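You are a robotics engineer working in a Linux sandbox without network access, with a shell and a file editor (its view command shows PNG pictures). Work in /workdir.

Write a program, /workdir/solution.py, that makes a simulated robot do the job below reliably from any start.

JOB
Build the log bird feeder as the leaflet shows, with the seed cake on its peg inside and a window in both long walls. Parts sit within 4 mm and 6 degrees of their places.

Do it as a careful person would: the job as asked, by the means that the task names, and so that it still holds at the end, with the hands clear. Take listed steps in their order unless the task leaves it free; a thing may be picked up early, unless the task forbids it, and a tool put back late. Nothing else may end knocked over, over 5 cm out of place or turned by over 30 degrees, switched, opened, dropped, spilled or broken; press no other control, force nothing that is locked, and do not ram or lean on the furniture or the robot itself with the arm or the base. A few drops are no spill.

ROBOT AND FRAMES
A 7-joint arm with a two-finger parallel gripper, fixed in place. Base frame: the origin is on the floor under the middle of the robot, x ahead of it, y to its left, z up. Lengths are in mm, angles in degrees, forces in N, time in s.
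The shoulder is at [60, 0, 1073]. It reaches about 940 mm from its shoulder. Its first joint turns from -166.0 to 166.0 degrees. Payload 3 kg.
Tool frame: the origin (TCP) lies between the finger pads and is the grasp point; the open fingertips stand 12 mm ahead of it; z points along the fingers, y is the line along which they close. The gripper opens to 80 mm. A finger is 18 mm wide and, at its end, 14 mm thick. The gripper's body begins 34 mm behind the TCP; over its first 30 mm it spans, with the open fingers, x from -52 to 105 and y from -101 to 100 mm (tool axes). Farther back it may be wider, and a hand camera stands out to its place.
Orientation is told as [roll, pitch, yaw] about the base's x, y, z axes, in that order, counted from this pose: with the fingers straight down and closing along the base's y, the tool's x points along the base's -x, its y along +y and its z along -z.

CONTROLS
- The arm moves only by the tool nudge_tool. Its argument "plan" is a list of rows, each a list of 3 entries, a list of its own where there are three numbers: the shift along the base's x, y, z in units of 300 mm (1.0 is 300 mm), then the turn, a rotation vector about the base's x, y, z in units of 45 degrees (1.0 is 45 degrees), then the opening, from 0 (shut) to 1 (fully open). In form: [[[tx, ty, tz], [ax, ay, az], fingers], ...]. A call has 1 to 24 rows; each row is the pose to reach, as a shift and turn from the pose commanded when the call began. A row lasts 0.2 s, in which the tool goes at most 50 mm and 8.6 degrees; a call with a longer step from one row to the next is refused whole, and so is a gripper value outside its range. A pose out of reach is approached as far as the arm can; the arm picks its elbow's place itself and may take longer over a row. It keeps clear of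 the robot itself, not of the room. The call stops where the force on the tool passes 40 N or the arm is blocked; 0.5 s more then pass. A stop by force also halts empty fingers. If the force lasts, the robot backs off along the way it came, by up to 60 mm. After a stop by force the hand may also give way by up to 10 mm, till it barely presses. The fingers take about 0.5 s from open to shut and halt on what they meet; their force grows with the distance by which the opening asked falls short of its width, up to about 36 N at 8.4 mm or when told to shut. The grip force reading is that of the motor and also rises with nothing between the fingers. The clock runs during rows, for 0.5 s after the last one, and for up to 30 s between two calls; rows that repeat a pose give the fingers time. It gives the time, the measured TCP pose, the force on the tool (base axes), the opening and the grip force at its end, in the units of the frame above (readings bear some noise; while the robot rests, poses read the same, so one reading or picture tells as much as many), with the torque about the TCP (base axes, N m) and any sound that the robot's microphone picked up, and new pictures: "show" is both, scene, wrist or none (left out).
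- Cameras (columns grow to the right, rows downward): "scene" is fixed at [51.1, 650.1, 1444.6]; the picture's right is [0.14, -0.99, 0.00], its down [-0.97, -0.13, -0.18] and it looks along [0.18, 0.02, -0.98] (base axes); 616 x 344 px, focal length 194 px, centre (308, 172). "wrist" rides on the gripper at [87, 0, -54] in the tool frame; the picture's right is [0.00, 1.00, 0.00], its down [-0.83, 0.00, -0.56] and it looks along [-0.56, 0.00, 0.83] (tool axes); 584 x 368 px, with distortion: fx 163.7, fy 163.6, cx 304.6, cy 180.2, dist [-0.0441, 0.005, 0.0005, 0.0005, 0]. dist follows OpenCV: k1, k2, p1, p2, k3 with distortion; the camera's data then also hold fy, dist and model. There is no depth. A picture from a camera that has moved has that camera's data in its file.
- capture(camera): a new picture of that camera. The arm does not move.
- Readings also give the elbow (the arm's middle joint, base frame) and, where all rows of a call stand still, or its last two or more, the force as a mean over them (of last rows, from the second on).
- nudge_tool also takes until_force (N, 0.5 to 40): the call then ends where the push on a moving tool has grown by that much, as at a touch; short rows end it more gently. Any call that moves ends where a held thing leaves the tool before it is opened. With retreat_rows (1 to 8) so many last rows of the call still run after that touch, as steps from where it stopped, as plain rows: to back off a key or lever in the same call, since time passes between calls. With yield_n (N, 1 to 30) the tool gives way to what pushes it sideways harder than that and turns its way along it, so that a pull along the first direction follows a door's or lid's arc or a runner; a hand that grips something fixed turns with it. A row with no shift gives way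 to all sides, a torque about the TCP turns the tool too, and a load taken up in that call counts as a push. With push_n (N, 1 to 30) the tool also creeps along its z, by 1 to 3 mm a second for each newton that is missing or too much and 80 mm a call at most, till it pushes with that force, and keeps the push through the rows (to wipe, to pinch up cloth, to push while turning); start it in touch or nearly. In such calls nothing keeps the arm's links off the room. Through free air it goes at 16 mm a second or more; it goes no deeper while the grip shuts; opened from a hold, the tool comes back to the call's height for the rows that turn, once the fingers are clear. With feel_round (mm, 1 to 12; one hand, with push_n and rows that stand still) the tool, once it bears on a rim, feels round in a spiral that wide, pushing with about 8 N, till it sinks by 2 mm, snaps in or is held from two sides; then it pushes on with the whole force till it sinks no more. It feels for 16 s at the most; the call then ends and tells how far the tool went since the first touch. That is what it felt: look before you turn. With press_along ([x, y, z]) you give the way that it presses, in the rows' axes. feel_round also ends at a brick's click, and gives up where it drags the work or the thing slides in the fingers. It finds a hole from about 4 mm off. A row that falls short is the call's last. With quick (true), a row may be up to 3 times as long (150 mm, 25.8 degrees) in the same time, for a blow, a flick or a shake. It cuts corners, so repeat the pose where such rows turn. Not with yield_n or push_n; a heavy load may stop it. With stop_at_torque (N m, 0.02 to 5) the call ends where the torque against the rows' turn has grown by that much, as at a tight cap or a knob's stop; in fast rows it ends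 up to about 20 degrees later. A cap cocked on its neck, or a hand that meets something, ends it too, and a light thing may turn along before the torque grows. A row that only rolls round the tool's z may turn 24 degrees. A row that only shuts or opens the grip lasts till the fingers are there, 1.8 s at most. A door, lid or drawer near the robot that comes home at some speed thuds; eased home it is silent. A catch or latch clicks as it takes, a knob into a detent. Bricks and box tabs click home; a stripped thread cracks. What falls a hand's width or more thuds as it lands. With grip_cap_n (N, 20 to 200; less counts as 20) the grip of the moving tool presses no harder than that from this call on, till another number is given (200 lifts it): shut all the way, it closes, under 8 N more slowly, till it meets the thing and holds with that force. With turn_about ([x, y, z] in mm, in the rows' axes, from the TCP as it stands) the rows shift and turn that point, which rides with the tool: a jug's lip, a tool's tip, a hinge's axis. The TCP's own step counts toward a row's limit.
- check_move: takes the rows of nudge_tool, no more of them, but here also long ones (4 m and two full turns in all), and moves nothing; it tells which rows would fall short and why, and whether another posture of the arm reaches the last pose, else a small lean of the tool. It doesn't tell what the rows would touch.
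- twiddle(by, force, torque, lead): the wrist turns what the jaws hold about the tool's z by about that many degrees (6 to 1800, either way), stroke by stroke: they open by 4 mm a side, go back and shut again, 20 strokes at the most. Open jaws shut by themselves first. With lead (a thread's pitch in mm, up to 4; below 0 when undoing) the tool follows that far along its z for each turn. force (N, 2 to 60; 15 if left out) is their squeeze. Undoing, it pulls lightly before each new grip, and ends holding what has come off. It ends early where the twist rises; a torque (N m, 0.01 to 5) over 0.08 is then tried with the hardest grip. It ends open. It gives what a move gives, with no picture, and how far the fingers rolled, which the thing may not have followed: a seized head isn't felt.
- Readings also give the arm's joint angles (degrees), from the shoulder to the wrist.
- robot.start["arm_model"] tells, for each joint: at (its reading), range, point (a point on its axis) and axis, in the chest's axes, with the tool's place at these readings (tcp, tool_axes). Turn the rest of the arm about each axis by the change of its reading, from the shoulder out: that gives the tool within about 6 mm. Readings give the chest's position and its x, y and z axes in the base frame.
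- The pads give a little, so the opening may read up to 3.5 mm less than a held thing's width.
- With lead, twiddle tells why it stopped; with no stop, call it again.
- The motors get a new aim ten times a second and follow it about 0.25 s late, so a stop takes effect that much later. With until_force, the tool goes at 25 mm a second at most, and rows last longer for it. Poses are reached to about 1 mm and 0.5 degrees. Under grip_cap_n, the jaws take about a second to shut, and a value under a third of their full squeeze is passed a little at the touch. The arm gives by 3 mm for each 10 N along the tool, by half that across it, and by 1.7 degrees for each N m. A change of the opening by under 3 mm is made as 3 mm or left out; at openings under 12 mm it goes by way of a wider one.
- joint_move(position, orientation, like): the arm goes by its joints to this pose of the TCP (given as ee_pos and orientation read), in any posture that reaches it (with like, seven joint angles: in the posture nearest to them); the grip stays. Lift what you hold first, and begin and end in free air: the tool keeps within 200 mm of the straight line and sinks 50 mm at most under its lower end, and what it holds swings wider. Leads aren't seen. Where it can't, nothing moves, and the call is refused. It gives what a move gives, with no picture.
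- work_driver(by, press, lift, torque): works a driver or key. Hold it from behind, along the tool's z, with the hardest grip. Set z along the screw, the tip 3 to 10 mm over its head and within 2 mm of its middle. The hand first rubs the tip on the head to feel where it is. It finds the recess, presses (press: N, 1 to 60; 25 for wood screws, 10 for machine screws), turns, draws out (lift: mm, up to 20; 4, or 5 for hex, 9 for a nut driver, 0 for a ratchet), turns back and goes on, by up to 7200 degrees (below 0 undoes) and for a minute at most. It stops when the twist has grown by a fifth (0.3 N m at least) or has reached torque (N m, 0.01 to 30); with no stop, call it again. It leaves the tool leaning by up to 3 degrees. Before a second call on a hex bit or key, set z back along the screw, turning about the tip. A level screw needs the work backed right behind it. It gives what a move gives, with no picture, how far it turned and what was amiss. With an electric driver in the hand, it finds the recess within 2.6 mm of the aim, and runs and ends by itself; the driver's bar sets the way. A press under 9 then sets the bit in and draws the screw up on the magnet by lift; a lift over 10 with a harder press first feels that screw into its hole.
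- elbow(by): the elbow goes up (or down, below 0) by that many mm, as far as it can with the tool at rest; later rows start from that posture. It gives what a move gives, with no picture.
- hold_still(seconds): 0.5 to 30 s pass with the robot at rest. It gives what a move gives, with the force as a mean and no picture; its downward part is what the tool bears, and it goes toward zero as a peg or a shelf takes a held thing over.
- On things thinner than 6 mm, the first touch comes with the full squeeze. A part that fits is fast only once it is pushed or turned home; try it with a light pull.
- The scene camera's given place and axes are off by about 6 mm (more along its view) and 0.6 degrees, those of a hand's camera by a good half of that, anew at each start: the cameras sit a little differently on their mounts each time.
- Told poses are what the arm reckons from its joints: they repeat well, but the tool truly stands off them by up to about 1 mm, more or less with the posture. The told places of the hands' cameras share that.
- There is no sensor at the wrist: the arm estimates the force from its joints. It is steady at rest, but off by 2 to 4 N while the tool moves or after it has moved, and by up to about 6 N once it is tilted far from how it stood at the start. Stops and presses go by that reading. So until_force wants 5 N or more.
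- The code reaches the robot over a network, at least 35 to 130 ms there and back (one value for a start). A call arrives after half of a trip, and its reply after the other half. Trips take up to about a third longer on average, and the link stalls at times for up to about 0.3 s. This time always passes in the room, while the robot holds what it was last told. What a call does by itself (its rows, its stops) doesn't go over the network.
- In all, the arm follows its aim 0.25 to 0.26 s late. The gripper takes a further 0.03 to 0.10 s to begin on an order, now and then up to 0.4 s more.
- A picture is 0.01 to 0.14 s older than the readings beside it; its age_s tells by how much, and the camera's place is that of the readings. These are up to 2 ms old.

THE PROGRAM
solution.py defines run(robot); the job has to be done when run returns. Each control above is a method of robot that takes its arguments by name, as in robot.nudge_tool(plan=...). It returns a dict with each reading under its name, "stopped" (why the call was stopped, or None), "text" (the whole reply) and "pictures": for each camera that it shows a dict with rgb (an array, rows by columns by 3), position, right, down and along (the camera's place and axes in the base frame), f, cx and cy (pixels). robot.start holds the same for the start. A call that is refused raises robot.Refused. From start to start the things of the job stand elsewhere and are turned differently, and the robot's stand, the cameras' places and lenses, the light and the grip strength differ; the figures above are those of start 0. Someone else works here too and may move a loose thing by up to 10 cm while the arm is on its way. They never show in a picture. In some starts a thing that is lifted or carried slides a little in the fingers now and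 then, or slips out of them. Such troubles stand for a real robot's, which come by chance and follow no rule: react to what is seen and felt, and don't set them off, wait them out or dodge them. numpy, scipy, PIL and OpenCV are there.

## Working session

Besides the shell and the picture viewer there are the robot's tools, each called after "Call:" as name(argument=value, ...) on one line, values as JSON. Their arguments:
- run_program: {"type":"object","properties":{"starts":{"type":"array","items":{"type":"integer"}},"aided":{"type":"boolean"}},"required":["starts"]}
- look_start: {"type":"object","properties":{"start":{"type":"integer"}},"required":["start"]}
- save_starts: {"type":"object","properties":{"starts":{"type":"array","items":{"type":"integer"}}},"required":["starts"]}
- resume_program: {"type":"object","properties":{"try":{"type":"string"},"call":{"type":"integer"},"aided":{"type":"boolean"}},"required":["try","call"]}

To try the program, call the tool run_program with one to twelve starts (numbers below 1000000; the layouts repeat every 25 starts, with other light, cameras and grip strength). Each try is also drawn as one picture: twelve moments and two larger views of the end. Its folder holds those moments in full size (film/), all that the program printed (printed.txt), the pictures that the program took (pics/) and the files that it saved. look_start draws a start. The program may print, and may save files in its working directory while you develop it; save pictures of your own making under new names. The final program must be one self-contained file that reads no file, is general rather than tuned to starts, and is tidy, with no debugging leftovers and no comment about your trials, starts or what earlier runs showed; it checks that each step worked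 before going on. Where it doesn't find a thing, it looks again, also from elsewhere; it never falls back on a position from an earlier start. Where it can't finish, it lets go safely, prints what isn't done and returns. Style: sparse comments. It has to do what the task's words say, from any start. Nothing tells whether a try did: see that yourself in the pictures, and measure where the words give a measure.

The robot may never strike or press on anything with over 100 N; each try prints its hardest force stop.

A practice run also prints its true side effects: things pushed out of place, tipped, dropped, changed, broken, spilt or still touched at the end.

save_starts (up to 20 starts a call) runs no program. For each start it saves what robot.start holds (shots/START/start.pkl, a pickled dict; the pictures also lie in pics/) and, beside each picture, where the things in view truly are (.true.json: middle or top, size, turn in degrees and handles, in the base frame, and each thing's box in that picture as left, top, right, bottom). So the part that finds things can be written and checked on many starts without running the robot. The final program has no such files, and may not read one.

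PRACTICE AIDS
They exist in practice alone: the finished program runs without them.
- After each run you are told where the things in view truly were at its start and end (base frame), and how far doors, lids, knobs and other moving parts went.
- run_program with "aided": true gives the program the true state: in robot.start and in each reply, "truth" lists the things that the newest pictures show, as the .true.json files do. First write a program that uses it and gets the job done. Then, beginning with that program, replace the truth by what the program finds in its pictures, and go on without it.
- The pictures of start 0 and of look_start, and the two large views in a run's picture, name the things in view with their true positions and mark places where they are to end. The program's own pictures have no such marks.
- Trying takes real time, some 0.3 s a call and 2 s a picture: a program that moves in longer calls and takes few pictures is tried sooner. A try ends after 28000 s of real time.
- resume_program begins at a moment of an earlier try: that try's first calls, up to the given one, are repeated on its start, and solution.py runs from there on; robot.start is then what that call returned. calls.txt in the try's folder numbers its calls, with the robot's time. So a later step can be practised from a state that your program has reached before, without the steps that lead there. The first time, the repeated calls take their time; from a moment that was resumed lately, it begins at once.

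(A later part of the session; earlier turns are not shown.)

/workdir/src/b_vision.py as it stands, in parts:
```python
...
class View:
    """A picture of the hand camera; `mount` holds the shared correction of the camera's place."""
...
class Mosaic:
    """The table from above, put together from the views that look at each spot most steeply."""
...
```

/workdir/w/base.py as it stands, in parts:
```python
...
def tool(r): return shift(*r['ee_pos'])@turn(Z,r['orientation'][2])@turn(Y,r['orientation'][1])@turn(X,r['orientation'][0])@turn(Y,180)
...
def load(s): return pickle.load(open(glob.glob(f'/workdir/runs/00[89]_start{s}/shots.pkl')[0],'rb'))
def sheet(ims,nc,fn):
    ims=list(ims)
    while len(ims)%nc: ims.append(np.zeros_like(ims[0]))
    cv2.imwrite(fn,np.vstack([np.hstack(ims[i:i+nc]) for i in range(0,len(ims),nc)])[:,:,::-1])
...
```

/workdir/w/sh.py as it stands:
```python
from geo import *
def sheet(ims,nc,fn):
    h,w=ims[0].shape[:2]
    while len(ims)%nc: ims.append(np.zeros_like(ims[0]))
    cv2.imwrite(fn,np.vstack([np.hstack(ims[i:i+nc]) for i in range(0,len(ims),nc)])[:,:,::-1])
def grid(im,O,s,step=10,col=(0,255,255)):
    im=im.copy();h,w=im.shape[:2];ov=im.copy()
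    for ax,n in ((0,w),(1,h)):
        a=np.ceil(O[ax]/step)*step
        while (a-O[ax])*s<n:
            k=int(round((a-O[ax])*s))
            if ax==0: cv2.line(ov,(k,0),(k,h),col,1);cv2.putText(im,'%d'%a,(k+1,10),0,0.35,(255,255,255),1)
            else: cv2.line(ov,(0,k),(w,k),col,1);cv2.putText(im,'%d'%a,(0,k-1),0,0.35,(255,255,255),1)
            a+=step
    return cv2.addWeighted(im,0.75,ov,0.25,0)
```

```bash
cd /workdir; ls; ls src w runs | head -100
```

```text
pics
runs
shots
solution.py
src
start0
w
runs:
002_start1
004_start1
005_start1
006_start4
007_start3
008_start1
008_start10
008_start11
008_start12
008_start16
008_start17
008_start18
008_start2
008_start5
008_start6
008_start7
008_start9
009_start0
009_start13
009_start14
009_start15
009_start19
009_start20
009_start21
009_start22
009_start23
009_start24
009_start3
009_start8

src:
a_shapes.py
b_vision.py

w:
a.png
arm0.py
b.pkl
b.png
b2.py
base.py
bund.py
geo.py
m0.png
m1.png
m2.png
m3.png
m4.png
meas.py
mont.py
mos.py
sh.py
stats.py
t1.py
```

```bash
cd /workdir; cat src/a_shapes.py
```

```text
"""Builds the log bird feeder in the leaflet's order, guided by the hand camera. Units: mm, degrees, N."""
import itertools

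import cv2
import numpy as np
from scipy.spatial.transform import Rotation

X, Y, Z = np.eye(3)


# ---------------------------------------------------------------- poses

def shift(x=0.0, y=0.0, z=0.0):
    pose = np.eye(4)
    pose[:3, 3] = x, y, z
    return pose


def turn(axis, angle=1.0):
    pose = np.eye(4)
    pose[:3, :3] = Rotation.from_rotvec(np.asarray(axis, float) * angle, degrees=True).as_matrix()
    return pose


def inv(pose):
    out = np.eye(4)
    out[:3, :3] = pose[:3, :3].T
    out[:3, 3] = -pose[:3, 3] @ pose[:3, :3]
    return out


def apply(pose, points):
    return np.asarray(points, float) @ pose[:3, :3].T + pose[:3, 3]


def gap(start, goal):
    """Shift and rotation vector from one pose to another, in base axes."""
    rotvec = Rotation.from_matrix(goal[:3, :3] @ start[:3, :3].T).as_rotvec(degrees=True)
    return goal[:3, 3] - start[:3, 3], rotvec


def moved(pose, step, rotvec=(0, 0, 0)):
    out = pose.copy()
    out[:3, :3] = turn(rotvec)[:3, :3] @ pose[:3, :3]
    out[:3, 3] += step
    return out


def norm(v):
    return np.linalg.norm(v, axis=-1)


def wrap(angle, period=360):
    return (angle + period / 2) % period - period / 2


def heading(v):
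    return np.degrees(np.arctan2(v[1], v[0]))


# ---------------------------------------------------------------- solids, as lists of bounding planes

def plane(normal, point):
    normal = np.array(normal, float) / norm(normal)
    return [*normal, normal @ point]


def box(xs, ys, zs):
    return [side for axis, span in zip((X, Y, Z), (xs, ys, zs))
            for side in ([*-axis, -min(span)], [*axis, max(span)])]


def cone(x, y, zs, radius, top=None, sides=18):
    lean = 0 if top is None else (radius - top) / (zs[1] - zs[0])
    ring = [np.array([np.cos(a), np.sin(a), 0]) for a in np.arange(sides) * 2 * np.pi / sides]
    return [[0, 0, -1, -zs[0]], [0, 0, 1, zs[1]]] + [plane(d + lean * Z, d * radius + (x, y, zs[0])) for d in ring]


def log_solids(length, notch, window=False, y=0.0, z=12.0, sides=(1, -1)):
    """An octagonal log with its axis at (y, z); only its upper half for sides=(1,)."""
    half, ys = length / 2, (y - 9, y + 9)
    bevels = [plane((0, a, b), (0, y + 4.5 * a, z + 12 * b)) for a in (1, -1) for b in (1, -1)]
    ramp = lambda d: [plane((-d * 13.4, 0, 7.2), (d * 27, 0, z - 1.4))]
    solids = [box((-half, half), ys, (z - 6 if -1 in sides else z - 1, z - 1.4 if window else z + 6))]
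    for s in sides:
        zs = (z + 6 * s, z + 12 * s)
        solids += [box((d * (notch + 9.5), d * half), ys, zs) + bevels for d in (1, -1)]
        if window and s > 0:
            solids += [box((0, d * (notch - 9.5)), ys, zs) + bevels + ramp(d) for d in (1, -1)]
            solids += [box((0, d * half), ys, (z - 1.4, z + 6)) + ramp(d) for d in (1, -1)]
        else:
            solids.append(box((9.5 - notch, notch - 9.5), ys, zs) + bevels)
    return solids


def feet(half, notch, width, depth):
    spans = ((-half, -notch - 9.8), (9.8 - notch, notch - 9.8), (notch + 9.8, half))
    return [box(xs, (-width, width), (0, depth)) for xs in spans]


class Shape:
    """A union of coloured convex solids, with sample points on its edges and faces."""

    def __init__(self, *groups, rings=(), spacing=3.0):
        self.solids = [np.array(s, float) for _, solids in groups for s in solids]
        hues = [hue for hue, solids in groups for _ in solids]
        edges, faces, corners = [], [], []
        for planes, hue in zip(self.solids, hues):
            ends = []
            for i, j, a, b in self.segments(planes):
                ends += [a, b]
                count = max(1, round(norm(b - a) / spacing))
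                along = (b - a) / norm(b - a)
                points = a + np.outer((np.arange(count) + 0.5) / count, b - a)
                edges += [(p, along, planes[i, :3], planes[j, :3]) for p in points[self.creased(points, planes[i, :3], along)]]
            corners += ends
            faces += [(p, side[:3], hue) for side in planes for p in self.face_points(planes, side, np.array(ends))]
        for centre, radius in rings:
            for a in np.arange(12) * np.pi / 6:
                out = np.array([np.cos(a), np.sin(a), 0])
                edges.append((centre + radius * out, np.cross(Z, out), Z, -out))
        self.points, self.along, self.left, self.right = (np.array(column) for column in zip(*edges))
        self.rounded = (self.left * self.right).sum(1) > 0.92
        self.spots, self.normals, self.hues = (np.array(column) for column in zip(*faces))
        self.corners = np.unique(np.round(corners, 2), axis=0)
        self.low, self.high = self.corners.min(0), self.corners.max(0)
        self.middle = (self.low + self.high) / 2
        self.radius = norm(self.corners - self.middle).max()

    @staticmethod
    def segments(planes):
        for i, j in itertools.combinations(range(len(planes)), 2):
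            along = np.cross(planes[i, :3], planes[j, :3])
            if norm(along) < 1e-6:
                continue
            along /= norm(along)
            point = np.linalg.solve([planes[i, :3], planes[j, :3], along], [planes[i, 3], planes[j, 3], 0])
            room, rate = planes[:, 3] - planes[:, :3] @ point, planes[:, :3] @ along
            if (room[abs(rate) < 1e-9] < -1e-6).any():
                continue
            first, last = (room[rate < -1e-9] / rate[rate < -1e-9]).max(), (room[rate > 1e-9] / rate[rate > 1e-9]).min()
            if last - first > 0.4:
                yield i, j, point + first * along, point + last * along

    def creased(self, points, normal, along):
        angles = (np.arange(48) + 0.5) * np.pi / 24
        circle = np.outer(np.cos(angles), normal) + np.outer(np.sin(angles), np.cross(along, normal))
        filled = (self.distance(points[:, None] + 0.15 * circle) < 1e-6).mean(1)
        return (abs(filled - 0.5) > 0.03) & (filled < 0.97)

    def face_points(self, planes, side, corners):
        corners = corners[abs(corners @ side[:3] - side[3]) < 1e-4]
        if len(corners) < 3:
            return []
        u = np.cross(side[:3], Y if abs(side[0]) > 0.9 else X)
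        axes = np.array([u, np.cross(side[:3], u)]) / norm(u)
        flat = corners @ axes.T
        ticks = [a + (b - a) * (np.arange(n) + 0.5) / n
                 for a, b in zip(flat.min(0), flat.max(0)) for n in [int(np.clip((b - a) / 7, 1, 14))]]
        points = np.array(list(itertools.product(*ticks))) @ axes + side[:3] * side[3]
        points = points[(points @ planes[:, :3].T < planes[:, 3] + 1e-4).all(1)]
        return points[self.distance(points + 0.3 * side[:3]) > 0]

    def distance(self, points):
        """A lower bound of the distance to the shape; below zero inside it."""
        return np.min([(points @ planes[:, :3].T - planes[:, 3]).max(-1) for planes in self.solids], axis=0)

    def hides(self, points, eye):
        hidden = np.zeros(len(points), bool)
        rays = eye - points
        rays[abs(rays) < 1e-9] = 1e-9
        a, b = (self.low - points) / rays, (self.high - points) / rays
        near = np.nonzero(np.maximum(np.minimum(a, b).max(1), 0) <= np.maximum(a, b).min(1) + 1e-6)[0]
        points, rays = points[near], rays[near] / norm(rays[near])[:, None]
        for planes in self.solids if len(near) else ():
            rate = rays @ planes[:, :3].T
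            reach = (planes[:, 3] - 0.03 - points @ planes[:, :3].T) / np.where(abs(rate) < 1e-9, 1e-9, rate)
            enter, leave = np.where(rate < -1e-9, reach, -1e9).max(1), np.where(rate > -1e-9, reach, 1e9).min(1)
            hidden[near] |= (enter < leave) & (leave > 0.4)
        return hidden


# ---------------------------------------------------------------- the kit

PALE, BOARD, RUST, DARK, SEED, RED, GREEN, MAT, PAPER = range(9)
SLOPE = 24.0


def gable_solids():
    solids = feet(82.8, 58, 9, 6)
    for d in (1, -1):
        roof = [plane((d * np.tan(np.radians(SLOPE)), 0, 1), (d * 82.8, 0, 15.6))]
        solids += [box((0, d * 82.8), (-9, 9), (6, 35.6)) + roof, box((d * 7.6, d * 82.8), (-9, 9), (35.6, 60)) + roof]
    return solids


def roof_solids():
    spans = ((-81.8, -48.35), (-39.65, 39.65), (48.35, 81.8))
    return ([box(xs, (-52.8, -20.4), (0, 6.5)) for xs in [(-81.8, 81.8)]] + [box(xs, (-20.4, -8.8), (0, 6.5)) for xs in spans]
            + [box((-81.8, 81.8), (-8.8, 52.8), (0, 6.5))])


# Each part has x along its length and its origin under its middle; the floor's is under the cake's peg.
SHAPES = {
    "floor": Shape((BOARD, [box((-90, 90), (-105, 75), (0, 14.9))]),
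                   (RUST, [s for y in (44, -44) for s in log_solids(166, 58, y=y, z=16, sides=(1,))]),
                   (PALE, [cone(0, 0, (14.9, 34.5), 3.9)] + [cone(x, -88, (14.9, 26.7), 2.9) for x in (40, -40)])),
    "cake": Shape((SEED, [cone(0, 0, (0, 23.5), 24.8, sides=30)]), rings=[(z * Z, 5.3) for z in (0, 23.5)]),
    "short log": Shape((PALE, log_solids(138, 44))),
    "window log": Shape((RUST, log_solids(166, 58, window=True))),
    "perch": Shape((GREEN, [s for x in (40, -40) for s in (cone(x, 0, (0, 31.8), 7.9), cone(x, 0, (31.8, 34.9), 7.9, 4.9))]
                    + [box((-40, 40), (-4.8, 4.8), (18.6, 28.6))])),
    "gable": Shape((RUST, gable_solids()), (PALE, [cone(x, 0, (30, 47.6), 3) for x in (45, -45)])),
    "ridge": Shape((RED, feet(85.5, 44, 6.8, 7.6) + [box((-85.5, 85.5), (-6.8, 6.8), (7.6, 39.6))])),
    "roof half": Shape((DARK, roof_solids()), (PALE, [box((-81.3, 81.3), (11.3, 22.6), (6.5, 19.4))])),
}
```

```bash
cd /workdir; cat src/b_vision.py; cat w/base.py w/t1.py w/arm0.py
```

```text
# ---------------------------------------------------------------- pictures

MOUNT = np.array([[0, -0.8269, -0.5624, 87], [1, 0, 0, 0], [0, -0.5624, 0.8269, -54], [0, 0, 0, 1]])


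def finger_solids(width, pad=0.0):
    solids = []
    for d in (1, -1):
        inner = width / 2 - pad
        outer = width / 2 + pad
        solids.append(box((-9 - pad, 9 + pad), (d * inner, d * (outer + 14.5)), (-6.5 - pad, 12 + pad)))
        solids.append(box((-10 - pad, 10 + pad), (d * (inner + 4), d * (outer + 26.5)), (-36, -5))
                      + [plane((0, d * 18, 11), (0, d * (outer + 15.5), -6))])
    return solids


class Blocker(Shape):
    """A shape that only ever stands in the way."""

    def __init__(self, solids, low, high):
        self.solids, self.low, self.high = [np.array(s, float) for s in solids], np.array(low), np.array(high)


class View:
    """A picture of the hand camera; `mount` holds the shared correction of the camera's place."""

    def __init__(self, picture, tool, width, mount):
        self.picture, self.tool, self.mount = picture, tool, mount
        axes = np.array([picture[k] for k in ("right", "down", "along")]).T
        self.told = shift(*picture["position"])
        self.told[:3, :3] = Rotation.from_matrix(axes).as_matrix()
        rgb = cv2.GaussianBlur(picture["rgb"].astype(np.float32), (0, 0), 0.6)
        self.rgb = rgb
        self.tones = np.dstack([rgb.mean(2) * 0.8, rgb[..., 0] - rgb[..., 2], rgb[..., 0] - rgb[..., 1]])
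        self.hand = Blocker(finger_solids(width, 1.5) + [box((-24, 24), (-110, 110), (-100, -33))],
                            (-25, -110, -100), (25, 110, 15))

    @property
    def pose(self):
        return self.told @ self.mount

    @property
    def eye(self):
        return self.pose[:3, 3]

    def project(self, points):
        p = self.picture
        local = apply(inv(self.pose), points)
        depth = np.maximum(local[..., 2], 1e-3)
        x, y = np.clip(local[..., 0] / depth, -3, 3), np.clip(local[..., 1] / depth, -3, 3)
        k1, k2, p1, p2, k3 = p.get("dist", np.zeros(5))
        r2 = x * x + y * y
        scale = 1 + r2 * (k1 + r2 * (k2 + r2 * k3))
        return np.stack([(x * scale + 2 * p1 * x * y + p2 * (r2 + 2 * x * x)) * p["f"] + p["cx"],
                         (y * scale + p1 * (r2 + 2 * y * y) + 2 * p2 * x * y) * p.get("fy", p["f"]) + p["cy"]], -1)

    def framed(self, pixels, border=5):
        rows, columns = self.rgb.shape[:2]
        return ((pixels > border) & (pixels < np.array([columns, rows]) - 1 - border)).all(-1)

    def sees(self, points, bodies=()):
        """Which points lie in the picture, hidden neither by the hand nor by the bodies."""
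        seen = np.nonzero(self.framed(self.project(points)))[0]
        for shape, pose in [(self.hand, self.tool)] + [(b.shape, b.pose) for b in bodies]:
            back = inv(pose)
            seen = seen[~shape.hides(apply(back, points[seen]), apply(back, self.eye))]
        return seen

    def sample(self, image, pixels, how=cv2.INTER_LINEAR):
        pixels = pixels.astype(np.float32)
        return cv2.remap(image, pixels[..., 0], pixels[..., 1], how)

    def edge_strength(self, pixels, normals, reach):
        """The picture's gradient across each edge point, in half pixels out to `reach`."""
        steps = np.arange(-np.ceil(reach) - 1, np.ceil(reach) + 1.1, 0.5)
        line = pixels[:, None] + steps[:, None] * normals[:, None]
        side = 0.8 * normals[:, None, ::-1] * (1, -1)
        profile = sum(self.sample(self.tones, line + d * side, cv2.INTER_CUBIC) for d in (1, -1)) / 2
        return steps[1:-1], norm(profile[:, 2:] - profile[:, :-2])

    def find_edges(self, pixels, normals, reach):
        steps, strength = self.edge_strength(pixels, normals, reach)
        inner = strength[:, 1:-1]
        peaks = np.where((inner >= strength[:, :-2]) & (inner > strength[:, 2:]), inner, 0)
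        best = (np.sqrt(peaks) * np.exp(-(steps[1:-1] / reach) ** 2)).argmax(1)
        rows = np.arange(len(best))
        a, b, c = (strength[rows, best + k] for k in range(3))
        return steps[best + 1] + 0.5 * np.clip(0.5 * (a - c) / np.minimum(a - 2 * b + c, -1e-6), -1, 1), peaks[rows, best]


class Part:
    def __init__(self, kind, pose, shape=None):
        self.kind, self.pose, self.shape = kind, pose, shape or SHAPES[kind]

    @property
    def middle(self):
        return apply(self.pose, self.shape.middle)

    def near(self, others, margin=60):
        return [o for o in others if o is not self and norm(o.middle - self.middle) < o.shape.radius + self.shape.radius + margin]


def visible_edges(part, view, others):
    shape = part.shape
    towards = apply(inv(part.pose), view.eye) - shape.points
    outline = ((shape.left * towards).sum(1) > 0) != ((shape.right * towards).sum(1) > 0)
    chosen = np.nonzero(outline | ~shape.rounded)[0]
    return chosen[view.sees(apply(part.pose, shape.points[chosen]), [part] + part.near(others))]


def edge_geometry(part, view, chosen):
    """Edge points, their pixels and normals in the picture, and pixels moved per mm along each base axis."""
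    points = apply(part.pose, part.shape.points[chosen])
    pixels = view.project(points)
    rates = (view.project(points[:, None] + 0.05 * np.eye(3)) - pixels[:, None]) / 0.05
    along = np.einsum("na,nab->nb", part.shape.along[chosen] @ part.pose[:3, :3].T, rates)
    normals = along[:, ::-1] * (-1, 1) / (norm(along)[:, None] + 1e-9)
    return points, pixels, normals, np.einsum("nab,nb->na", rates, normals)


def edge_terms(part, view, chosen, reach):
    points, pixels, normals, rates = edge_geometry(part, view, chosen)
    error, strength = view.find_edges(pixels, normals, reach)
    weight = np.minimum(strength / 14, 1) ** 2 * np.maximum(1 - (error / reach) ** 2, 0) ** 2 / (1 + (error / (0.35 * reach)) ** 2)
    return points, rates, error, weight


def twist_rates(points, rates, centre):
    return np.hstack([rates, np.radians(np.cross(points - centre, rates))])


FLAT = np.array([20, 20, 1e-3, 1e-3, 1e-3, 20])


def fit(part, views, others=(), reaches=(4, 3, 2, 1.5), slack=FLAT, axes=np.eye(3)):
    """Moves the part onto its edges in the pictures; `slack` is its freedom along and about `axes`."""
    basis = np.kron(np.eye(2), axes)
    stiffness = basis @ np.diag(1 / np.asarray(slack, float) ** 2) @ basis.T
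    total = np.zeros(6)
    for i, reach in enumerate(reaches):
        if i == 0 or reach >= 3 or i == len(reaches) - 2:
            seen = [(view, visible_edges(part, view, others)) for view in views]
        lhs, rhs, middle = stiffness.copy(), -stiffness @ total, part.middle
        for view, chosen in seen:
            if len(chosen):
                points, rates, error, weight = edge_terms(part, view, chosen, reach)
                jacobian = twist_rates(points, rates, middle)
                lhs += jacobian.T @ (jacobian * weight[:, None])
                rhs += jacobian.T @ (weight * error)
        step = np.linalg.solve(lhs, rhs)
        total += step
        part.pose = shift(*middle + step[:3]) @ turn(step[3:]) @ shift(*-middle) @ part.pose


def calibrate(parts, views, table, reaches):
    """Fits the camera's mount, the table's height and the parts lying on it together; returns that height."""
    mount = views[0].mount
    for i, reach in enumerate(reaches):
        if i % 2 == 0:
            seen = [(k, view, visible_edges(part, view, parts)) for k, part in enumerate(parts) for view in views
                    if norm(part.middle - view.eye) < 2.2 * (view.eye[2] - table)]
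        size = 7 + 3 * len(parts)
        lhs, rhs = np.eye(size) * 0.01, np.zeros(size)
        prior = np.array([0.3, 0.3, 0.3, 20, 20, 20])
        lhs[:6, :6] += np.diag(prior)
        rhs[:6] -= prior * np.concatenate(gap(np.eye(4), mount))
        for k, view, chosen in seen:
            if len(chosen):
                points, rates, error, weight = edge_terms(parts[k], view, chosen, reach)
                camera = -twist_rates(points, rates, view.eye) @ np.kron(np.eye(2), view.pose[:3, :3])
                jacobian = np.hstack([camera, twist_rates(points, rates, parts[k].middle)[:, [2, 0, 1, 5]]])
                index = np.r_[:7, 7 + 3 * k:10 + 3 * k]
                lhs[np.ix_(index, index)] += jacobian.T @ (jacobian * weight[:, None])
                rhs[index] += jacobian.T @ (weight * error)
        step = np.linalg.solve(lhs, rhs)
        mount[:] = mount @ shift(*step[:3]) @ turn(step[3:6])
        table += step[6]
        for part, (dx, dy, yaw) in zip(parts, step[7:].reshape(-1, 3)):
            middle = part.middle
            part.pose = shift(*middle + (dx, dy, step[6])) @ turn(Z, yaw) @ shift(*-middle) @ part.pose
    return table


# ---------------------------------------------------------------- finding parts

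# Hue and its tolerance, then the ranges of saturation and of brightness, all relative to the table's mat.
HUES = {PALE: (57, 9, (0.33, 1.2), (-0.5, 1)), BOARD: (56, 9, (0.36, 1.2), (-0.6, 0.6)), RUST: (42, 9, (0.42, 1.6), (-1.6, 0.35)),
        DARK: (42, 20, (0.15, 0.5), (-1.5, -0.1)), SEED: (66, 10, (0.22, 0.8), (-0.3, 1)), RED: (4, 18, (0.5, 3), (-2.5, 0)),
        GREEN: (130, 35, (0.25, 2), (-2, 0.2)), MAT: (0, 1e4, (-1, 0.13), (-0.4, 0.6)), PAPER: (60, 45, (0.06, 0.3), (0.1, 1))}
ROLLS = {"floor": (0,), "cake": (0, 90), "short log": (0, 90), "window log": (0, 180, 90), "perch": (0, 90, 180),
         "gable": (0, 90), "ridge": (0, 90, 180), "roof half": (0,)}
CELL = 3.0


def tint(rgb, mat):
    logs = np.log(np.maximum(rgb, 4) / mat).astype(np.float32)
    red, blue = logs[..., 0] - logs[..., 1], logs[..., 2] - logs[..., 1]
    return np.degrees(np.arctan2(-blue, red)), np.hypot(red, blue), logs[..., 1]


def likeness(tints, hue):
    angle, saturation, brightness = tints
    centre, spread, (dull, vivid), (dim, bright) = HUES[hue]
    outside = (np.maximum(np.maximum(dull - saturation, saturation - vivid), 0) / 0.07) ** 2
    outside += (np.maximum(np.maximum(dim - brightness, brightness - bright), 0) / 0.2) ** 2
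    return np.exp(-outside - (wrap(angle - centre) / spread) ** 4 / 2)


def resting(kind, roll):
    """The part's pose when it lies at the origin, rolled about its length."""
    pose = turn(X, roll)
    corners = apply(pose, SHAPES[kind].corners)
    middle = apply(pose, SHAPES[kind].middle)
    return shift(-middle[0], -middle[1], -corners[:, 2].min()) @ pose


class Mosaic:
    """The table from above, put together from the views that look at each spot most steeply."""

    def __init__(self, views, low, high, height, cell=CELL):
        self.low, self.cell = np.array(low, float), cell
        x, y = np.meshgrid(*(np.arange(a, b, cell) for a, b in zip(low, high)))
        self.points = np.dstack([x, y, np.full(x.shape, height)])
        self.layers = [self.layer(view) for view in views]
        total = sum(steep ** 14 for _, steep in self.layers) + 1e-20
        self.rgb = sum(rgb * (steep ** 14 / total)[..., None] for rgb, steep in self.layers)
        self.steepness = np.max([steep for _, steep in self.layers], axis=0)

    def layer(self, view):
        pixels = view.project(self.points)
        fingertips = view.project(apply(view.tool, (11, 0, 14)))[1] - 4
        rays = view.eye - self.points
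        return view.sample(view.rgb, pixels), rays[..., 2] / norm(rays) * (view.framed(pixels, 2) & (pixels[..., 1] < fingertips))

    def cells(self, points):
        index = np.round((np.asarray(points)[..., :2] - self.low) / self.cell).astype(int)
        return np.clip(index[..., 1], 0, len(self.rgb) - 1), np.clip(index[..., 0], 0, self.rgb.shape[1] - 1)


def footprint_kernels(shape, pose):
    """For each colour of the part's top, a kernel that rewards it inside and punishes it around."""
    half = int(shape.radius / CELL) + 5
    top = np.full((2 * half + 1,) * 2, -1)
    spots = apply(pose, shape.spots)
    upward = np.nonzero(shape.normals @ pose[2, :3] > 0.3)[0]
    for k in upward[np.argsort(spots[upward, 2])]:
        column, row = np.round(spots[k, :2] / CELL).astype(int) + half
        top[row - 1:row + 2, column - 1:column + 2] = shape.hues[k]
    outline = cv2.convexHull(np.round((apply(pose, shape.corners)[:, :2] / CELL + half) * 16).astype(np.int32))
    body = cv2.fillConvexPoly(np.zeros(top.shape, np.uint8), outline, 1, shift=4)
    ring = (cv2.dilate(body, np.ones((7, 7))) - cv2.dilate(body, np.ones((3, 3)))).astype(np.float32)
    ring[:, ~body.any(0)] *= body.sum(1).max() / body.sum(0).max() / 2 + 0.5
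    kernels = {hue: ((top == hue) & (body > 0)).astype(np.float32) for hue in set(top[body > 0]) - {-1}}
    kernels = {hue: k for hue, k in kernels.items() if k.sum() > 0.08 * body.sum()}
    main = max(kernels, key=lambda hue: kernels[hue].sum())
    kernels = {hue: k / k.sum() / len(kernels) for hue, k in kernels.items()}
    kernels[main] -= 0.7 * ring / ring.sum()
    return kernels


def best_matches(mosaic, maps, kernels, yaws, count, apart, least=0.3):
    best, best_yaw = np.full(mosaic.rgb.shape[:2], -1, np.float32), np.zeros(mosaic.rgb.shape[:2])
    for yaw in yaws:
        score = 0
        for hue, kernel in kernels.items():
            spin = cv2.getRotationMatrix2D((len(kernel) // 2,) * 2, -float(yaw), 1)
            score = score + cv2.filter2D(maps[hue], -1, cv2.warpAffine(kernel, spin, kernel.shape), borderType=cv2.BORDER_CONSTANT)
        best_yaw[score > best] = yaw
        best = np.maximum(best, score)
    for _ in range(count):
        cell = np.unravel_index(best.argmax(), best.shape)
        if best[cell] < least:
            return
        yield mosaic.points[cell][:2], best_yaw[cell]
        offset = (mosaic.points - mosaic.points[cell]) @ turn(Z, best_yaw[cell])[:3, :3]
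        best[(abs(offset[..., 0]) < apart[0]) & (abs(offset[..., 1]) < apart[1])] = -1


def evidence(part, views, others, mat):
    """From 0 to 1: the share of edges found in the least supported direction, times the share of right colour."""
    found, expected, colour = np.zeros((3, 3)), np.eye(3) * 1e-3, []
    for view in views:
        chosen = visible_edges(part, view, others)
        if len(chosen) < 10:
            continue
        points, pixels, normals, rates = edge_geometry(part, view, chosen)
        error, strength = view.find_edges(pixels, normals, 2)
        jacobian = twist_rates(points, rates, part.middle)[:, [0, 1, 5 if part.kind != "cake" else 2]]
        jacobian /= np.median(norm(rates))
        expected += jacobian.T @ jacobian
        found += jacobian.T @ (jacobian * (np.clip(strength / 4 - 0.5, 0, 1) * np.exp(-(error / 0.9) ** 2))[:, None])
        spots = apply(part.pose, part.shape.spots)
        towards = view.eye - spots
        facing = np.nonzero((part.shape.normals @ part.pose[:3, :3].T * towards).sum(1) > 0.4 * norm(towards))[0]
        facing = facing[view.sees(spots[facing], [part] + part.near(others))]
        if len(facing):
            tints = tint(view.sample(view.rgb, view.project(spots[facing])[None])[0], mat)
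            colour += [likeness(tints, hue)[part.shape.hues[facing] == hue] for hue in set(part.shape.hues[facing])]
    if not colour:
        return 0.0
    shares = np.linalg.eigvals(np.linalg.solve(expected, found)).real
    return float((shares.min() + shares.mean()) / 2 * np.concatenate(colour).mean())


def nearest_views(views, point, count):
    views = [v for v in views if len(v.sees(point + 20 * np.array([X, -X, Y, -Y]))) > 2]
    return sorted(views, key=lambda v: norm(v.eye - point))[:count]


def overlap(a, b):
    return bool(a.near([b], 0)) and (b.shape.distance(apply(inv(b.pose) @ a.pose, a.shape.spots)) < 1.5).mean() > 0.08


def detect(views, low, high, table, mat, wanted, known=(), least=0.25):
    """Finds parts lying on the table. `wanted` maps (kind, roll) to the number of places to examine."""
    mosaics, found = {}, []
    for (kind, roll), count in wanted.items():
        shape, rest = SHAPES[kind], resting(kind, roll)
        extent = np.ptp(apply(rest, shape.corners), axis=0)
        height = 10 if kind == "roof half" else 20 if extent[2] < 37 else 30
        if height not in mosaics:
            mosaic = Mosaic(views, low, high, table + height)
            tints = tint(mosaic.rgb, mat)
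            mosaics[height] = mosaic, {hue: likeness(tints, hue) for hue in HUES}
        lopsided = kind in ("floor", "roof half") or roll == 90
        yaws = [0] if (kind, roll) == ("cake", 0) else np.arange(0, 360 if lopsided else 180, 4)
        for spot, yaw in best_matches(*mosaics[height], footprint_kernels(shape, rest), yaws, count, extent * (0.5, 0.8, 0)):
            for flip in (0, 180) if lopsided else (0,):
                part = Part(kind, shift(*spot, table) @ turn(Z, yaw + flip) @ rest)
                close = nearest_views(views, part.middle, 3)
                scale = max([1] + [300 / norm(v.eye - part.middle) for v in close])
                fit(part, close, known, (4 * scale, 3 * scale, 3, 2, 1.5))
                found.append((evidence(part, close, known, mat), part, close))
    chosen = []
    for score, part, close in sorted(found, key=lambda f: -f[0]):
        if score > least and not any(overlap(part, p) or overlap(p, part) for p in chosen + list(known)):
            part.score = score
            chosen.append(part)
    return chosen


def table_height(views, low, high):
    """The height at which the views agree best on the wooden things."""
    def agreement(height):
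        mosaic = Mosaic(views, low, high, height, 8.0)
        seen = np.array([steep > 0.6 for _, steep in mosaic.layers])
        warm = np.array([np.clip((rgb[..., 0] - rgb[..., 2]) / (rgb[..., 0] + 20) - 0.2, 0, 0.2) for rgb, _ in mosaic.layers]) * seen
        pairs = warm.sum(0) ** 2 - (warm ** 2).sum(0)
        return pairs.sum() / (((warm ** 2).sum(0) * (seen.sum(0) - 1)).sum() + 1e-6)

    rough = max(np.arange(560, views[0].eye[2] - 150, 20), key=agreement)
    return max(rough + np.arange(-16, 17, 4), key=agreement) - 12


def mat_colour(mosaic):
    """The colour of the plain surface around the wooden things."""
    rgb = mosaic.rgb
    warmth = (rgb[..., 0] - rgb[..., 2]) / (rgb[..., 0] + 20)
    around = cv2.blur((warmth > 0.3).astype(np.float32), (int(120 / mosaic.cell),) * 2) > 0.15
    plain = rgb[around & (abs(warmth) < 0.12) & (mosaic.steepness > 0.6)]
    return np.median(plain[plain[:, 1] > np.percentile(plain[:, 1], 30)], axis=0)
import json,time,glob,pickle,os
exec(''.join(open(f).read() for f in sorted(glob.glob('/workdir/src/[a-y]_*.py'))))
np.set_printoptions(precision=2,suppress=True,linewidth=200)
def tool(r): return shift(*r['ee_pos'])@turn(Z,r['orientation'][2])@turn(Y,r['orientation'][1])@turn(X,r['orientation'][0])@turn(Y,180)
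def truth(s):
    th={}
    for c in ['scene','wrist']:
        f=f'/workdir/shots/{s}/pics/000_{c}.true.json'
        if os.path.exists(f):
            for t in json.load(open(f))['things']: th[(t['name'],tuple(t['centre']))]=t
    out=[]
    for t in th.values():
        k={'feeder floor':'floor','seed cake':'cake'}.get(t['name'],t['name']);P=shift(*t['centre'][:2],740)@turn(Z,t['yaw'])
        if k=='floor':P=P@shift(0,15,0)
        if k=='roof half':P=P@turn(Z,-90)
        if t['tilt']>90:P=P@shift(0,0,24)@turn(X,180)
        out.append(Part(k,P))
    return out
def load(s): return pickle.load(open(glob.glob(f'/workdir/runs/00[89]_start{s}/shots.pkl')[0],'rb'))
def sheet(ims,nc,fn):
    ims=list(ims)
    while len(ims)%nc: ims.append(np.zeros_like(ims[0]))
    cv2.imwrite(fn,np.vstack([np.hstack(ims[i:i+nc]) for i in range(0,len(ims),nc)])[:,:,::-1])
def overlay(v,parts,k=2,crop=(0,300,100,510),col=(0,255,255)):
    a,b,c,d=crop;im=cv2.resize(v.picture['rgb'][a:b,c:d],None,fx=k,fy=k,interpolation=cv2.INTER_CUBIC)
    for p in parts:
        for u in v.project(apply(p.pose,p.shape.points[visible_edges(p,v,parts)])):
            cv2.circle(im,(int(round((u[0]-c+.5)*k-.5)),int(round((u[1]-a+.5)*k-.5))),1 if k>2 else 0,col,-1)
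    return im
from base import *
import sys
for s in map(int,sys.argv[1:]):
    st,S=load(s);M=np.eye(4);V=[View(p,tool(r),80,M) for r,p in S];t=time.time()
    lo,hi=(-300,-500),(1050,950)
    z=table_height(V[2:7],lo,hi);mat=mat_colour(Mosaic(V,lo,hi,z,6));t1=time.time()-t
    W={('floor',0):2,('cake',0):3,('short log',0):14,('window log',0):8,('window log',180):8,('perch',0):2,('gable',0):8,('ridge',0):2,('roof half',0):4}
    P=detect(V,lo,hi,z,mat,W,least=.1)
    print(s,z,mat,round(t1,1),round(time.time()-t,1),'|',' | '.join(k+(' dn' if r else '')+' '+' '.join('%.2f'%p.score for p in P if p.kind==k and (p.pose[2,2]<0)==(r>0)) for k,r in W),flush=True)
    z=calibrate([p for p in P if p.score>.3],V,z,(3,3,2,2,1.5,1.5));print('   z',round(z,1),np.concatenate(gap(np.eye(4),M)),round(time.time()-t,1))
    T=truth(s)
    if T: print('   err',[ (round(norm(q.middle-p.middle),1) if (q.kind==p.kind and q.pose[2,2]*p.pose[2,2]>0) else 'X '+p.kind) for p in T for q in [min(P,key=lambda q:norm(q.middle-p.middle))]])
import numpy as np, pickle, os
from scipy.spatial.transform import Rotation as Rot
R0=np.diag([-1.,1,-1])
def RR(o): return Rot.from_euler('xyz',o,degrees=True).as_matrix()@R0
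class A:
    def __init__(s,r): s.r=r; s.st=r.start; s.shots=[]
    def go(s,p,R,g=1.0,step=45,**k):
        p0=np.array(s.st['ee_pos']);Ra=RR(s.st['orientation'])
        d=np.array(p)-p0; rv=Rot.from_matrix(R@Ra.T).as_rotvec(degrees=True)
        n=int(max(1,np.ceil(np.linalg.norm(d)/step),np.ceil(np.linalg.norm(rv)/8)))
        plan=[[list(d*i/n/300),list(rv*i/n/45),g] for i in range(1,n+1)]
        s.st=s.r.nudge_tool(plan=plan[:24],**k)
        if n>24: s.go(p,R,g,step,**k)
        return s.st
    def shot(s):
        c=s.r.capture(camera='wrist'); s.shots.append(c); return c
```

View /workdir/start0/pics/000_scene.png

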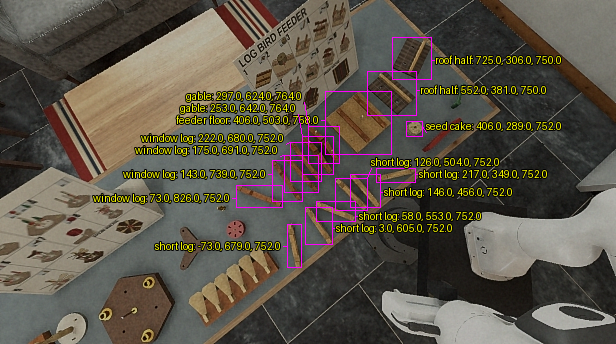

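View /workdir/start0/pics/000_wrist.png

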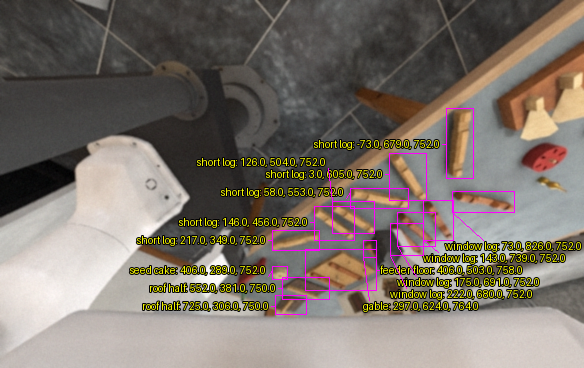

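```bash
cd /workdir; cat w/mos.py; cat solution.py; ls -la w/*.png; cat shots/0/pics/000_scene.true.json | head -c 1500
```

```text
from sh import *
import glob
def load(s): return pickle.load(open(glob.glob(f'../runs/00[89]_start{s}/shots.pkl')[0],'rb'))
def mosaic(s,z=757,res=2):
    st,S=load(s)
    X,Y=np.meshgrid(np.arange(-400,1100,res),np.arange(1100,-600,-res));P=np.dstack([X,Y,X*0+z]).astype(float)
    best=np.full(X.shape,1e9);out=np.zeros(X.shape+(3,),np.uint8)
    for r,p in S:
        d=P-p['position'];uv=proj(p,P).astype(np.float32);al=d@p['along']
        ok=(al>50)&(np.abs(d@p['right'])<1.6*al)&(uv[...,1]>2)&(uv[...,1]<222)&(uv[...,0]>2)&(uv[...,0]<581)
        c=np.where(ok,np.linalg.norm(d[...,:2],axis=2),1e9);m=c<best;best[m]=c[m]
        out[m]=cv2.remap(p['rgb'],uv[...,0],uv[...,1],1)[m]
    cv2.putText(out,str(s),(5,25),0,1,(255,255,0),2);cv2.circle(out,(int(460/res),int(1100/res)),int(800/res),(0,255,0),1)
    return out
if __name__=='__main__':
    sheet([mosaic(s,res=2.5) for s in (6,9,16,18,19,21)],3,'a.png')
import numpy as np, pickle, os
from scipy.spatial.transform import Rotation as Rot
R0=np.diag([-1.,1,-1])
def RR(o): return Rot.from_euler('xyz',o,degrees=True).as_matrix()@R0
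class A:
    def __init__(s,r): s.r=r; s.st=r.start; s.shots=[]
    def go(s,p,R,g=1.0,step=45,**k):
        p0=np.array(s.st['ee_pos']);Ra=RR(s.st['orientation'])
        d=np.array(p)-p0; rv=Rot.from_matrix(R@Ra.T).as_rotvec(degrees=True)
        n=int(max(1,np.ceil(np.linalg.norm(d)/step),np.ceil(np.linalg.norm(rv)/8)))
        plan=[[list(d*i/n/300),list(rv*i/n/45),g] for i in range(1,n+1)]
        s.st=s.r.nudge_tool(plan=plan[:24],**k)
        if n>24: s.go(p,R,g,step,**k)
        return s.st
    def shot(s):
        c=s.r.capture(camera='wrist'); s.shots.append(c); return c
def run(robot):
    a=A(robot)
    p=a.st['ee_pos'];az=np.degrees(np.arctan2(p[1],p[0]))
    a.go([p[0],p[1],1065],RR([0,0,0]))
    def to(r,z):
        t=np.radians(z);a.go([r*np.cos(t),r*np.sin(t),1065],RR([0,0,z]))
    while az>-20: az-=30;to(450,az)
    for z in range(-40,130,20): to(420,z);a.shots.append((a.st,robot.capture(camera='wrist')['pictures']['wrist']))
    for z in range(110,-40,-20): to(660,z);a.shots.append((a.st,robot.capture(camera='wrist')['pictures']['wrist']))
    pickle.dump((robot.start,a.shots),open('shots.pkl','wb'))
-rw-r--r-- 1 agent agent 3197728 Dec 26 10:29 w/a.png
-rw-r--r-- 1 agent agent 2997720 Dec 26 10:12 w/b.png
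-rw-r--r-- 1 agent agent 3531287 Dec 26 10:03 w/m0.png
-rw-r--r-- 1 agent agent 3683729 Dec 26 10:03 w/m1.png
-rw-r--r-- 1 agent agent 3750900 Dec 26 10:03 w/m2.png
-rw-r--r-- 1 agent agent 3656803 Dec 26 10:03 w/m3.png
-rw-r--r-- 1 agent agent 3732841 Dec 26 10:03 w/m4.png
{"time_s": 0.0, "things": [{"name": "feeder floor", "centre": [406.0, 503.0, 758.0], "size": [180.0, 180.0, 36.0], "yaw": -131.0, "tilt": 0, "foot_top_z": [740.0, 776.0], "box": [325, 91, 391, 154]}, {"name": "seed cake", "centre": [406.0, 289.0, 752.0], "size": [50.0, 50.0, 24.0], "yaw": -23.0, "tilt": 0, "foot_top_z": [740.0, 764.0], "box": [406, 121, 422, 136]}, {"name": "short log", "centre": [-73.0, 679.0, 752.0], "size": [138.0, 18.0, 24.0], "yaw": -158.0, "tilt": 0, "foot_top_z": [740.0, 764.0], "box": [287, 224, 301, 267]}, {"name": "short log", "centre": [3.0, 605.0, 752.0], "size": [138.0, 18.0, 24.0], "yaw": -137.0, "tilt": 0, "foot_top_z": [740.0, 764.0], "box": [305, 207, 332, 244]}, {"name": "window log", "centre": [73.0, 826.0, 752.0], "size": [166.0, 18.0, 24.0], "yaw": 77.0, "tilt": 0, "foot_top_z": [740.0, 764.0], "box": [236, 185, 282, 207]}, {"name": "window log", "centre": [143.0, 739.0, 752.0], "size": [166.0, 18.0, 24.0], "yaw": 43.0, "tilt": 0, "foot_top_z": [740.0, 764.0], "box": [272, 160, 302, 201]}, {"name": "short log", "centre": [58.0, 553.0, 752.0], "size": [138.0, 18.0, 24.0], "yaw": 76.0, "tilt": 0, "foot_top_z": [740.0, 764.0], "box": [316, 201, 355, 221]}, {"name": "short log", "centre": [217.0, 349.0, 752.0], "size": [138.0, 18.0, 24.0], "yaw": -69.0, "tilt": 0, "foot_top_z": [740.0, 764.0], "box": [376, 168, 415, 182]}, {"name": "window log", "centre": [175.0, 691.0, 752.0], "size": [166.0, 18.0, 24.0], "yaw": 50.0, "tilt": 180, "foot_top_
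```

```bash
cd /workdir/w; cat > mos2.py <<'E'
from base import *
import sys
def mos(s):
    st,S=load(s);M=np.eye(4);V=[View(p,tool(r),80,M) for r,p in S]
    m=Mosaic(V,(-300,-500),(1050,1000),755,2.2)
    im=np.clip(m.rgb,0,255).astype(np.uint8)[::-1].copy()
    cv2.putText(im,str(s),(5,25),0,1,(255,255,0),2);cv2.circle(im,(int(360/2.2),int(1000/2.2)),int(785/2.2),(0,255,0),1)
    return im
if __name__=='__main__':
    sheet([mos(int(s)) for s in sys.argv[1:]],3,'a.png')
E
python3 mos2.py 0 1 2 3 5 6
```

```text
(no output)
```

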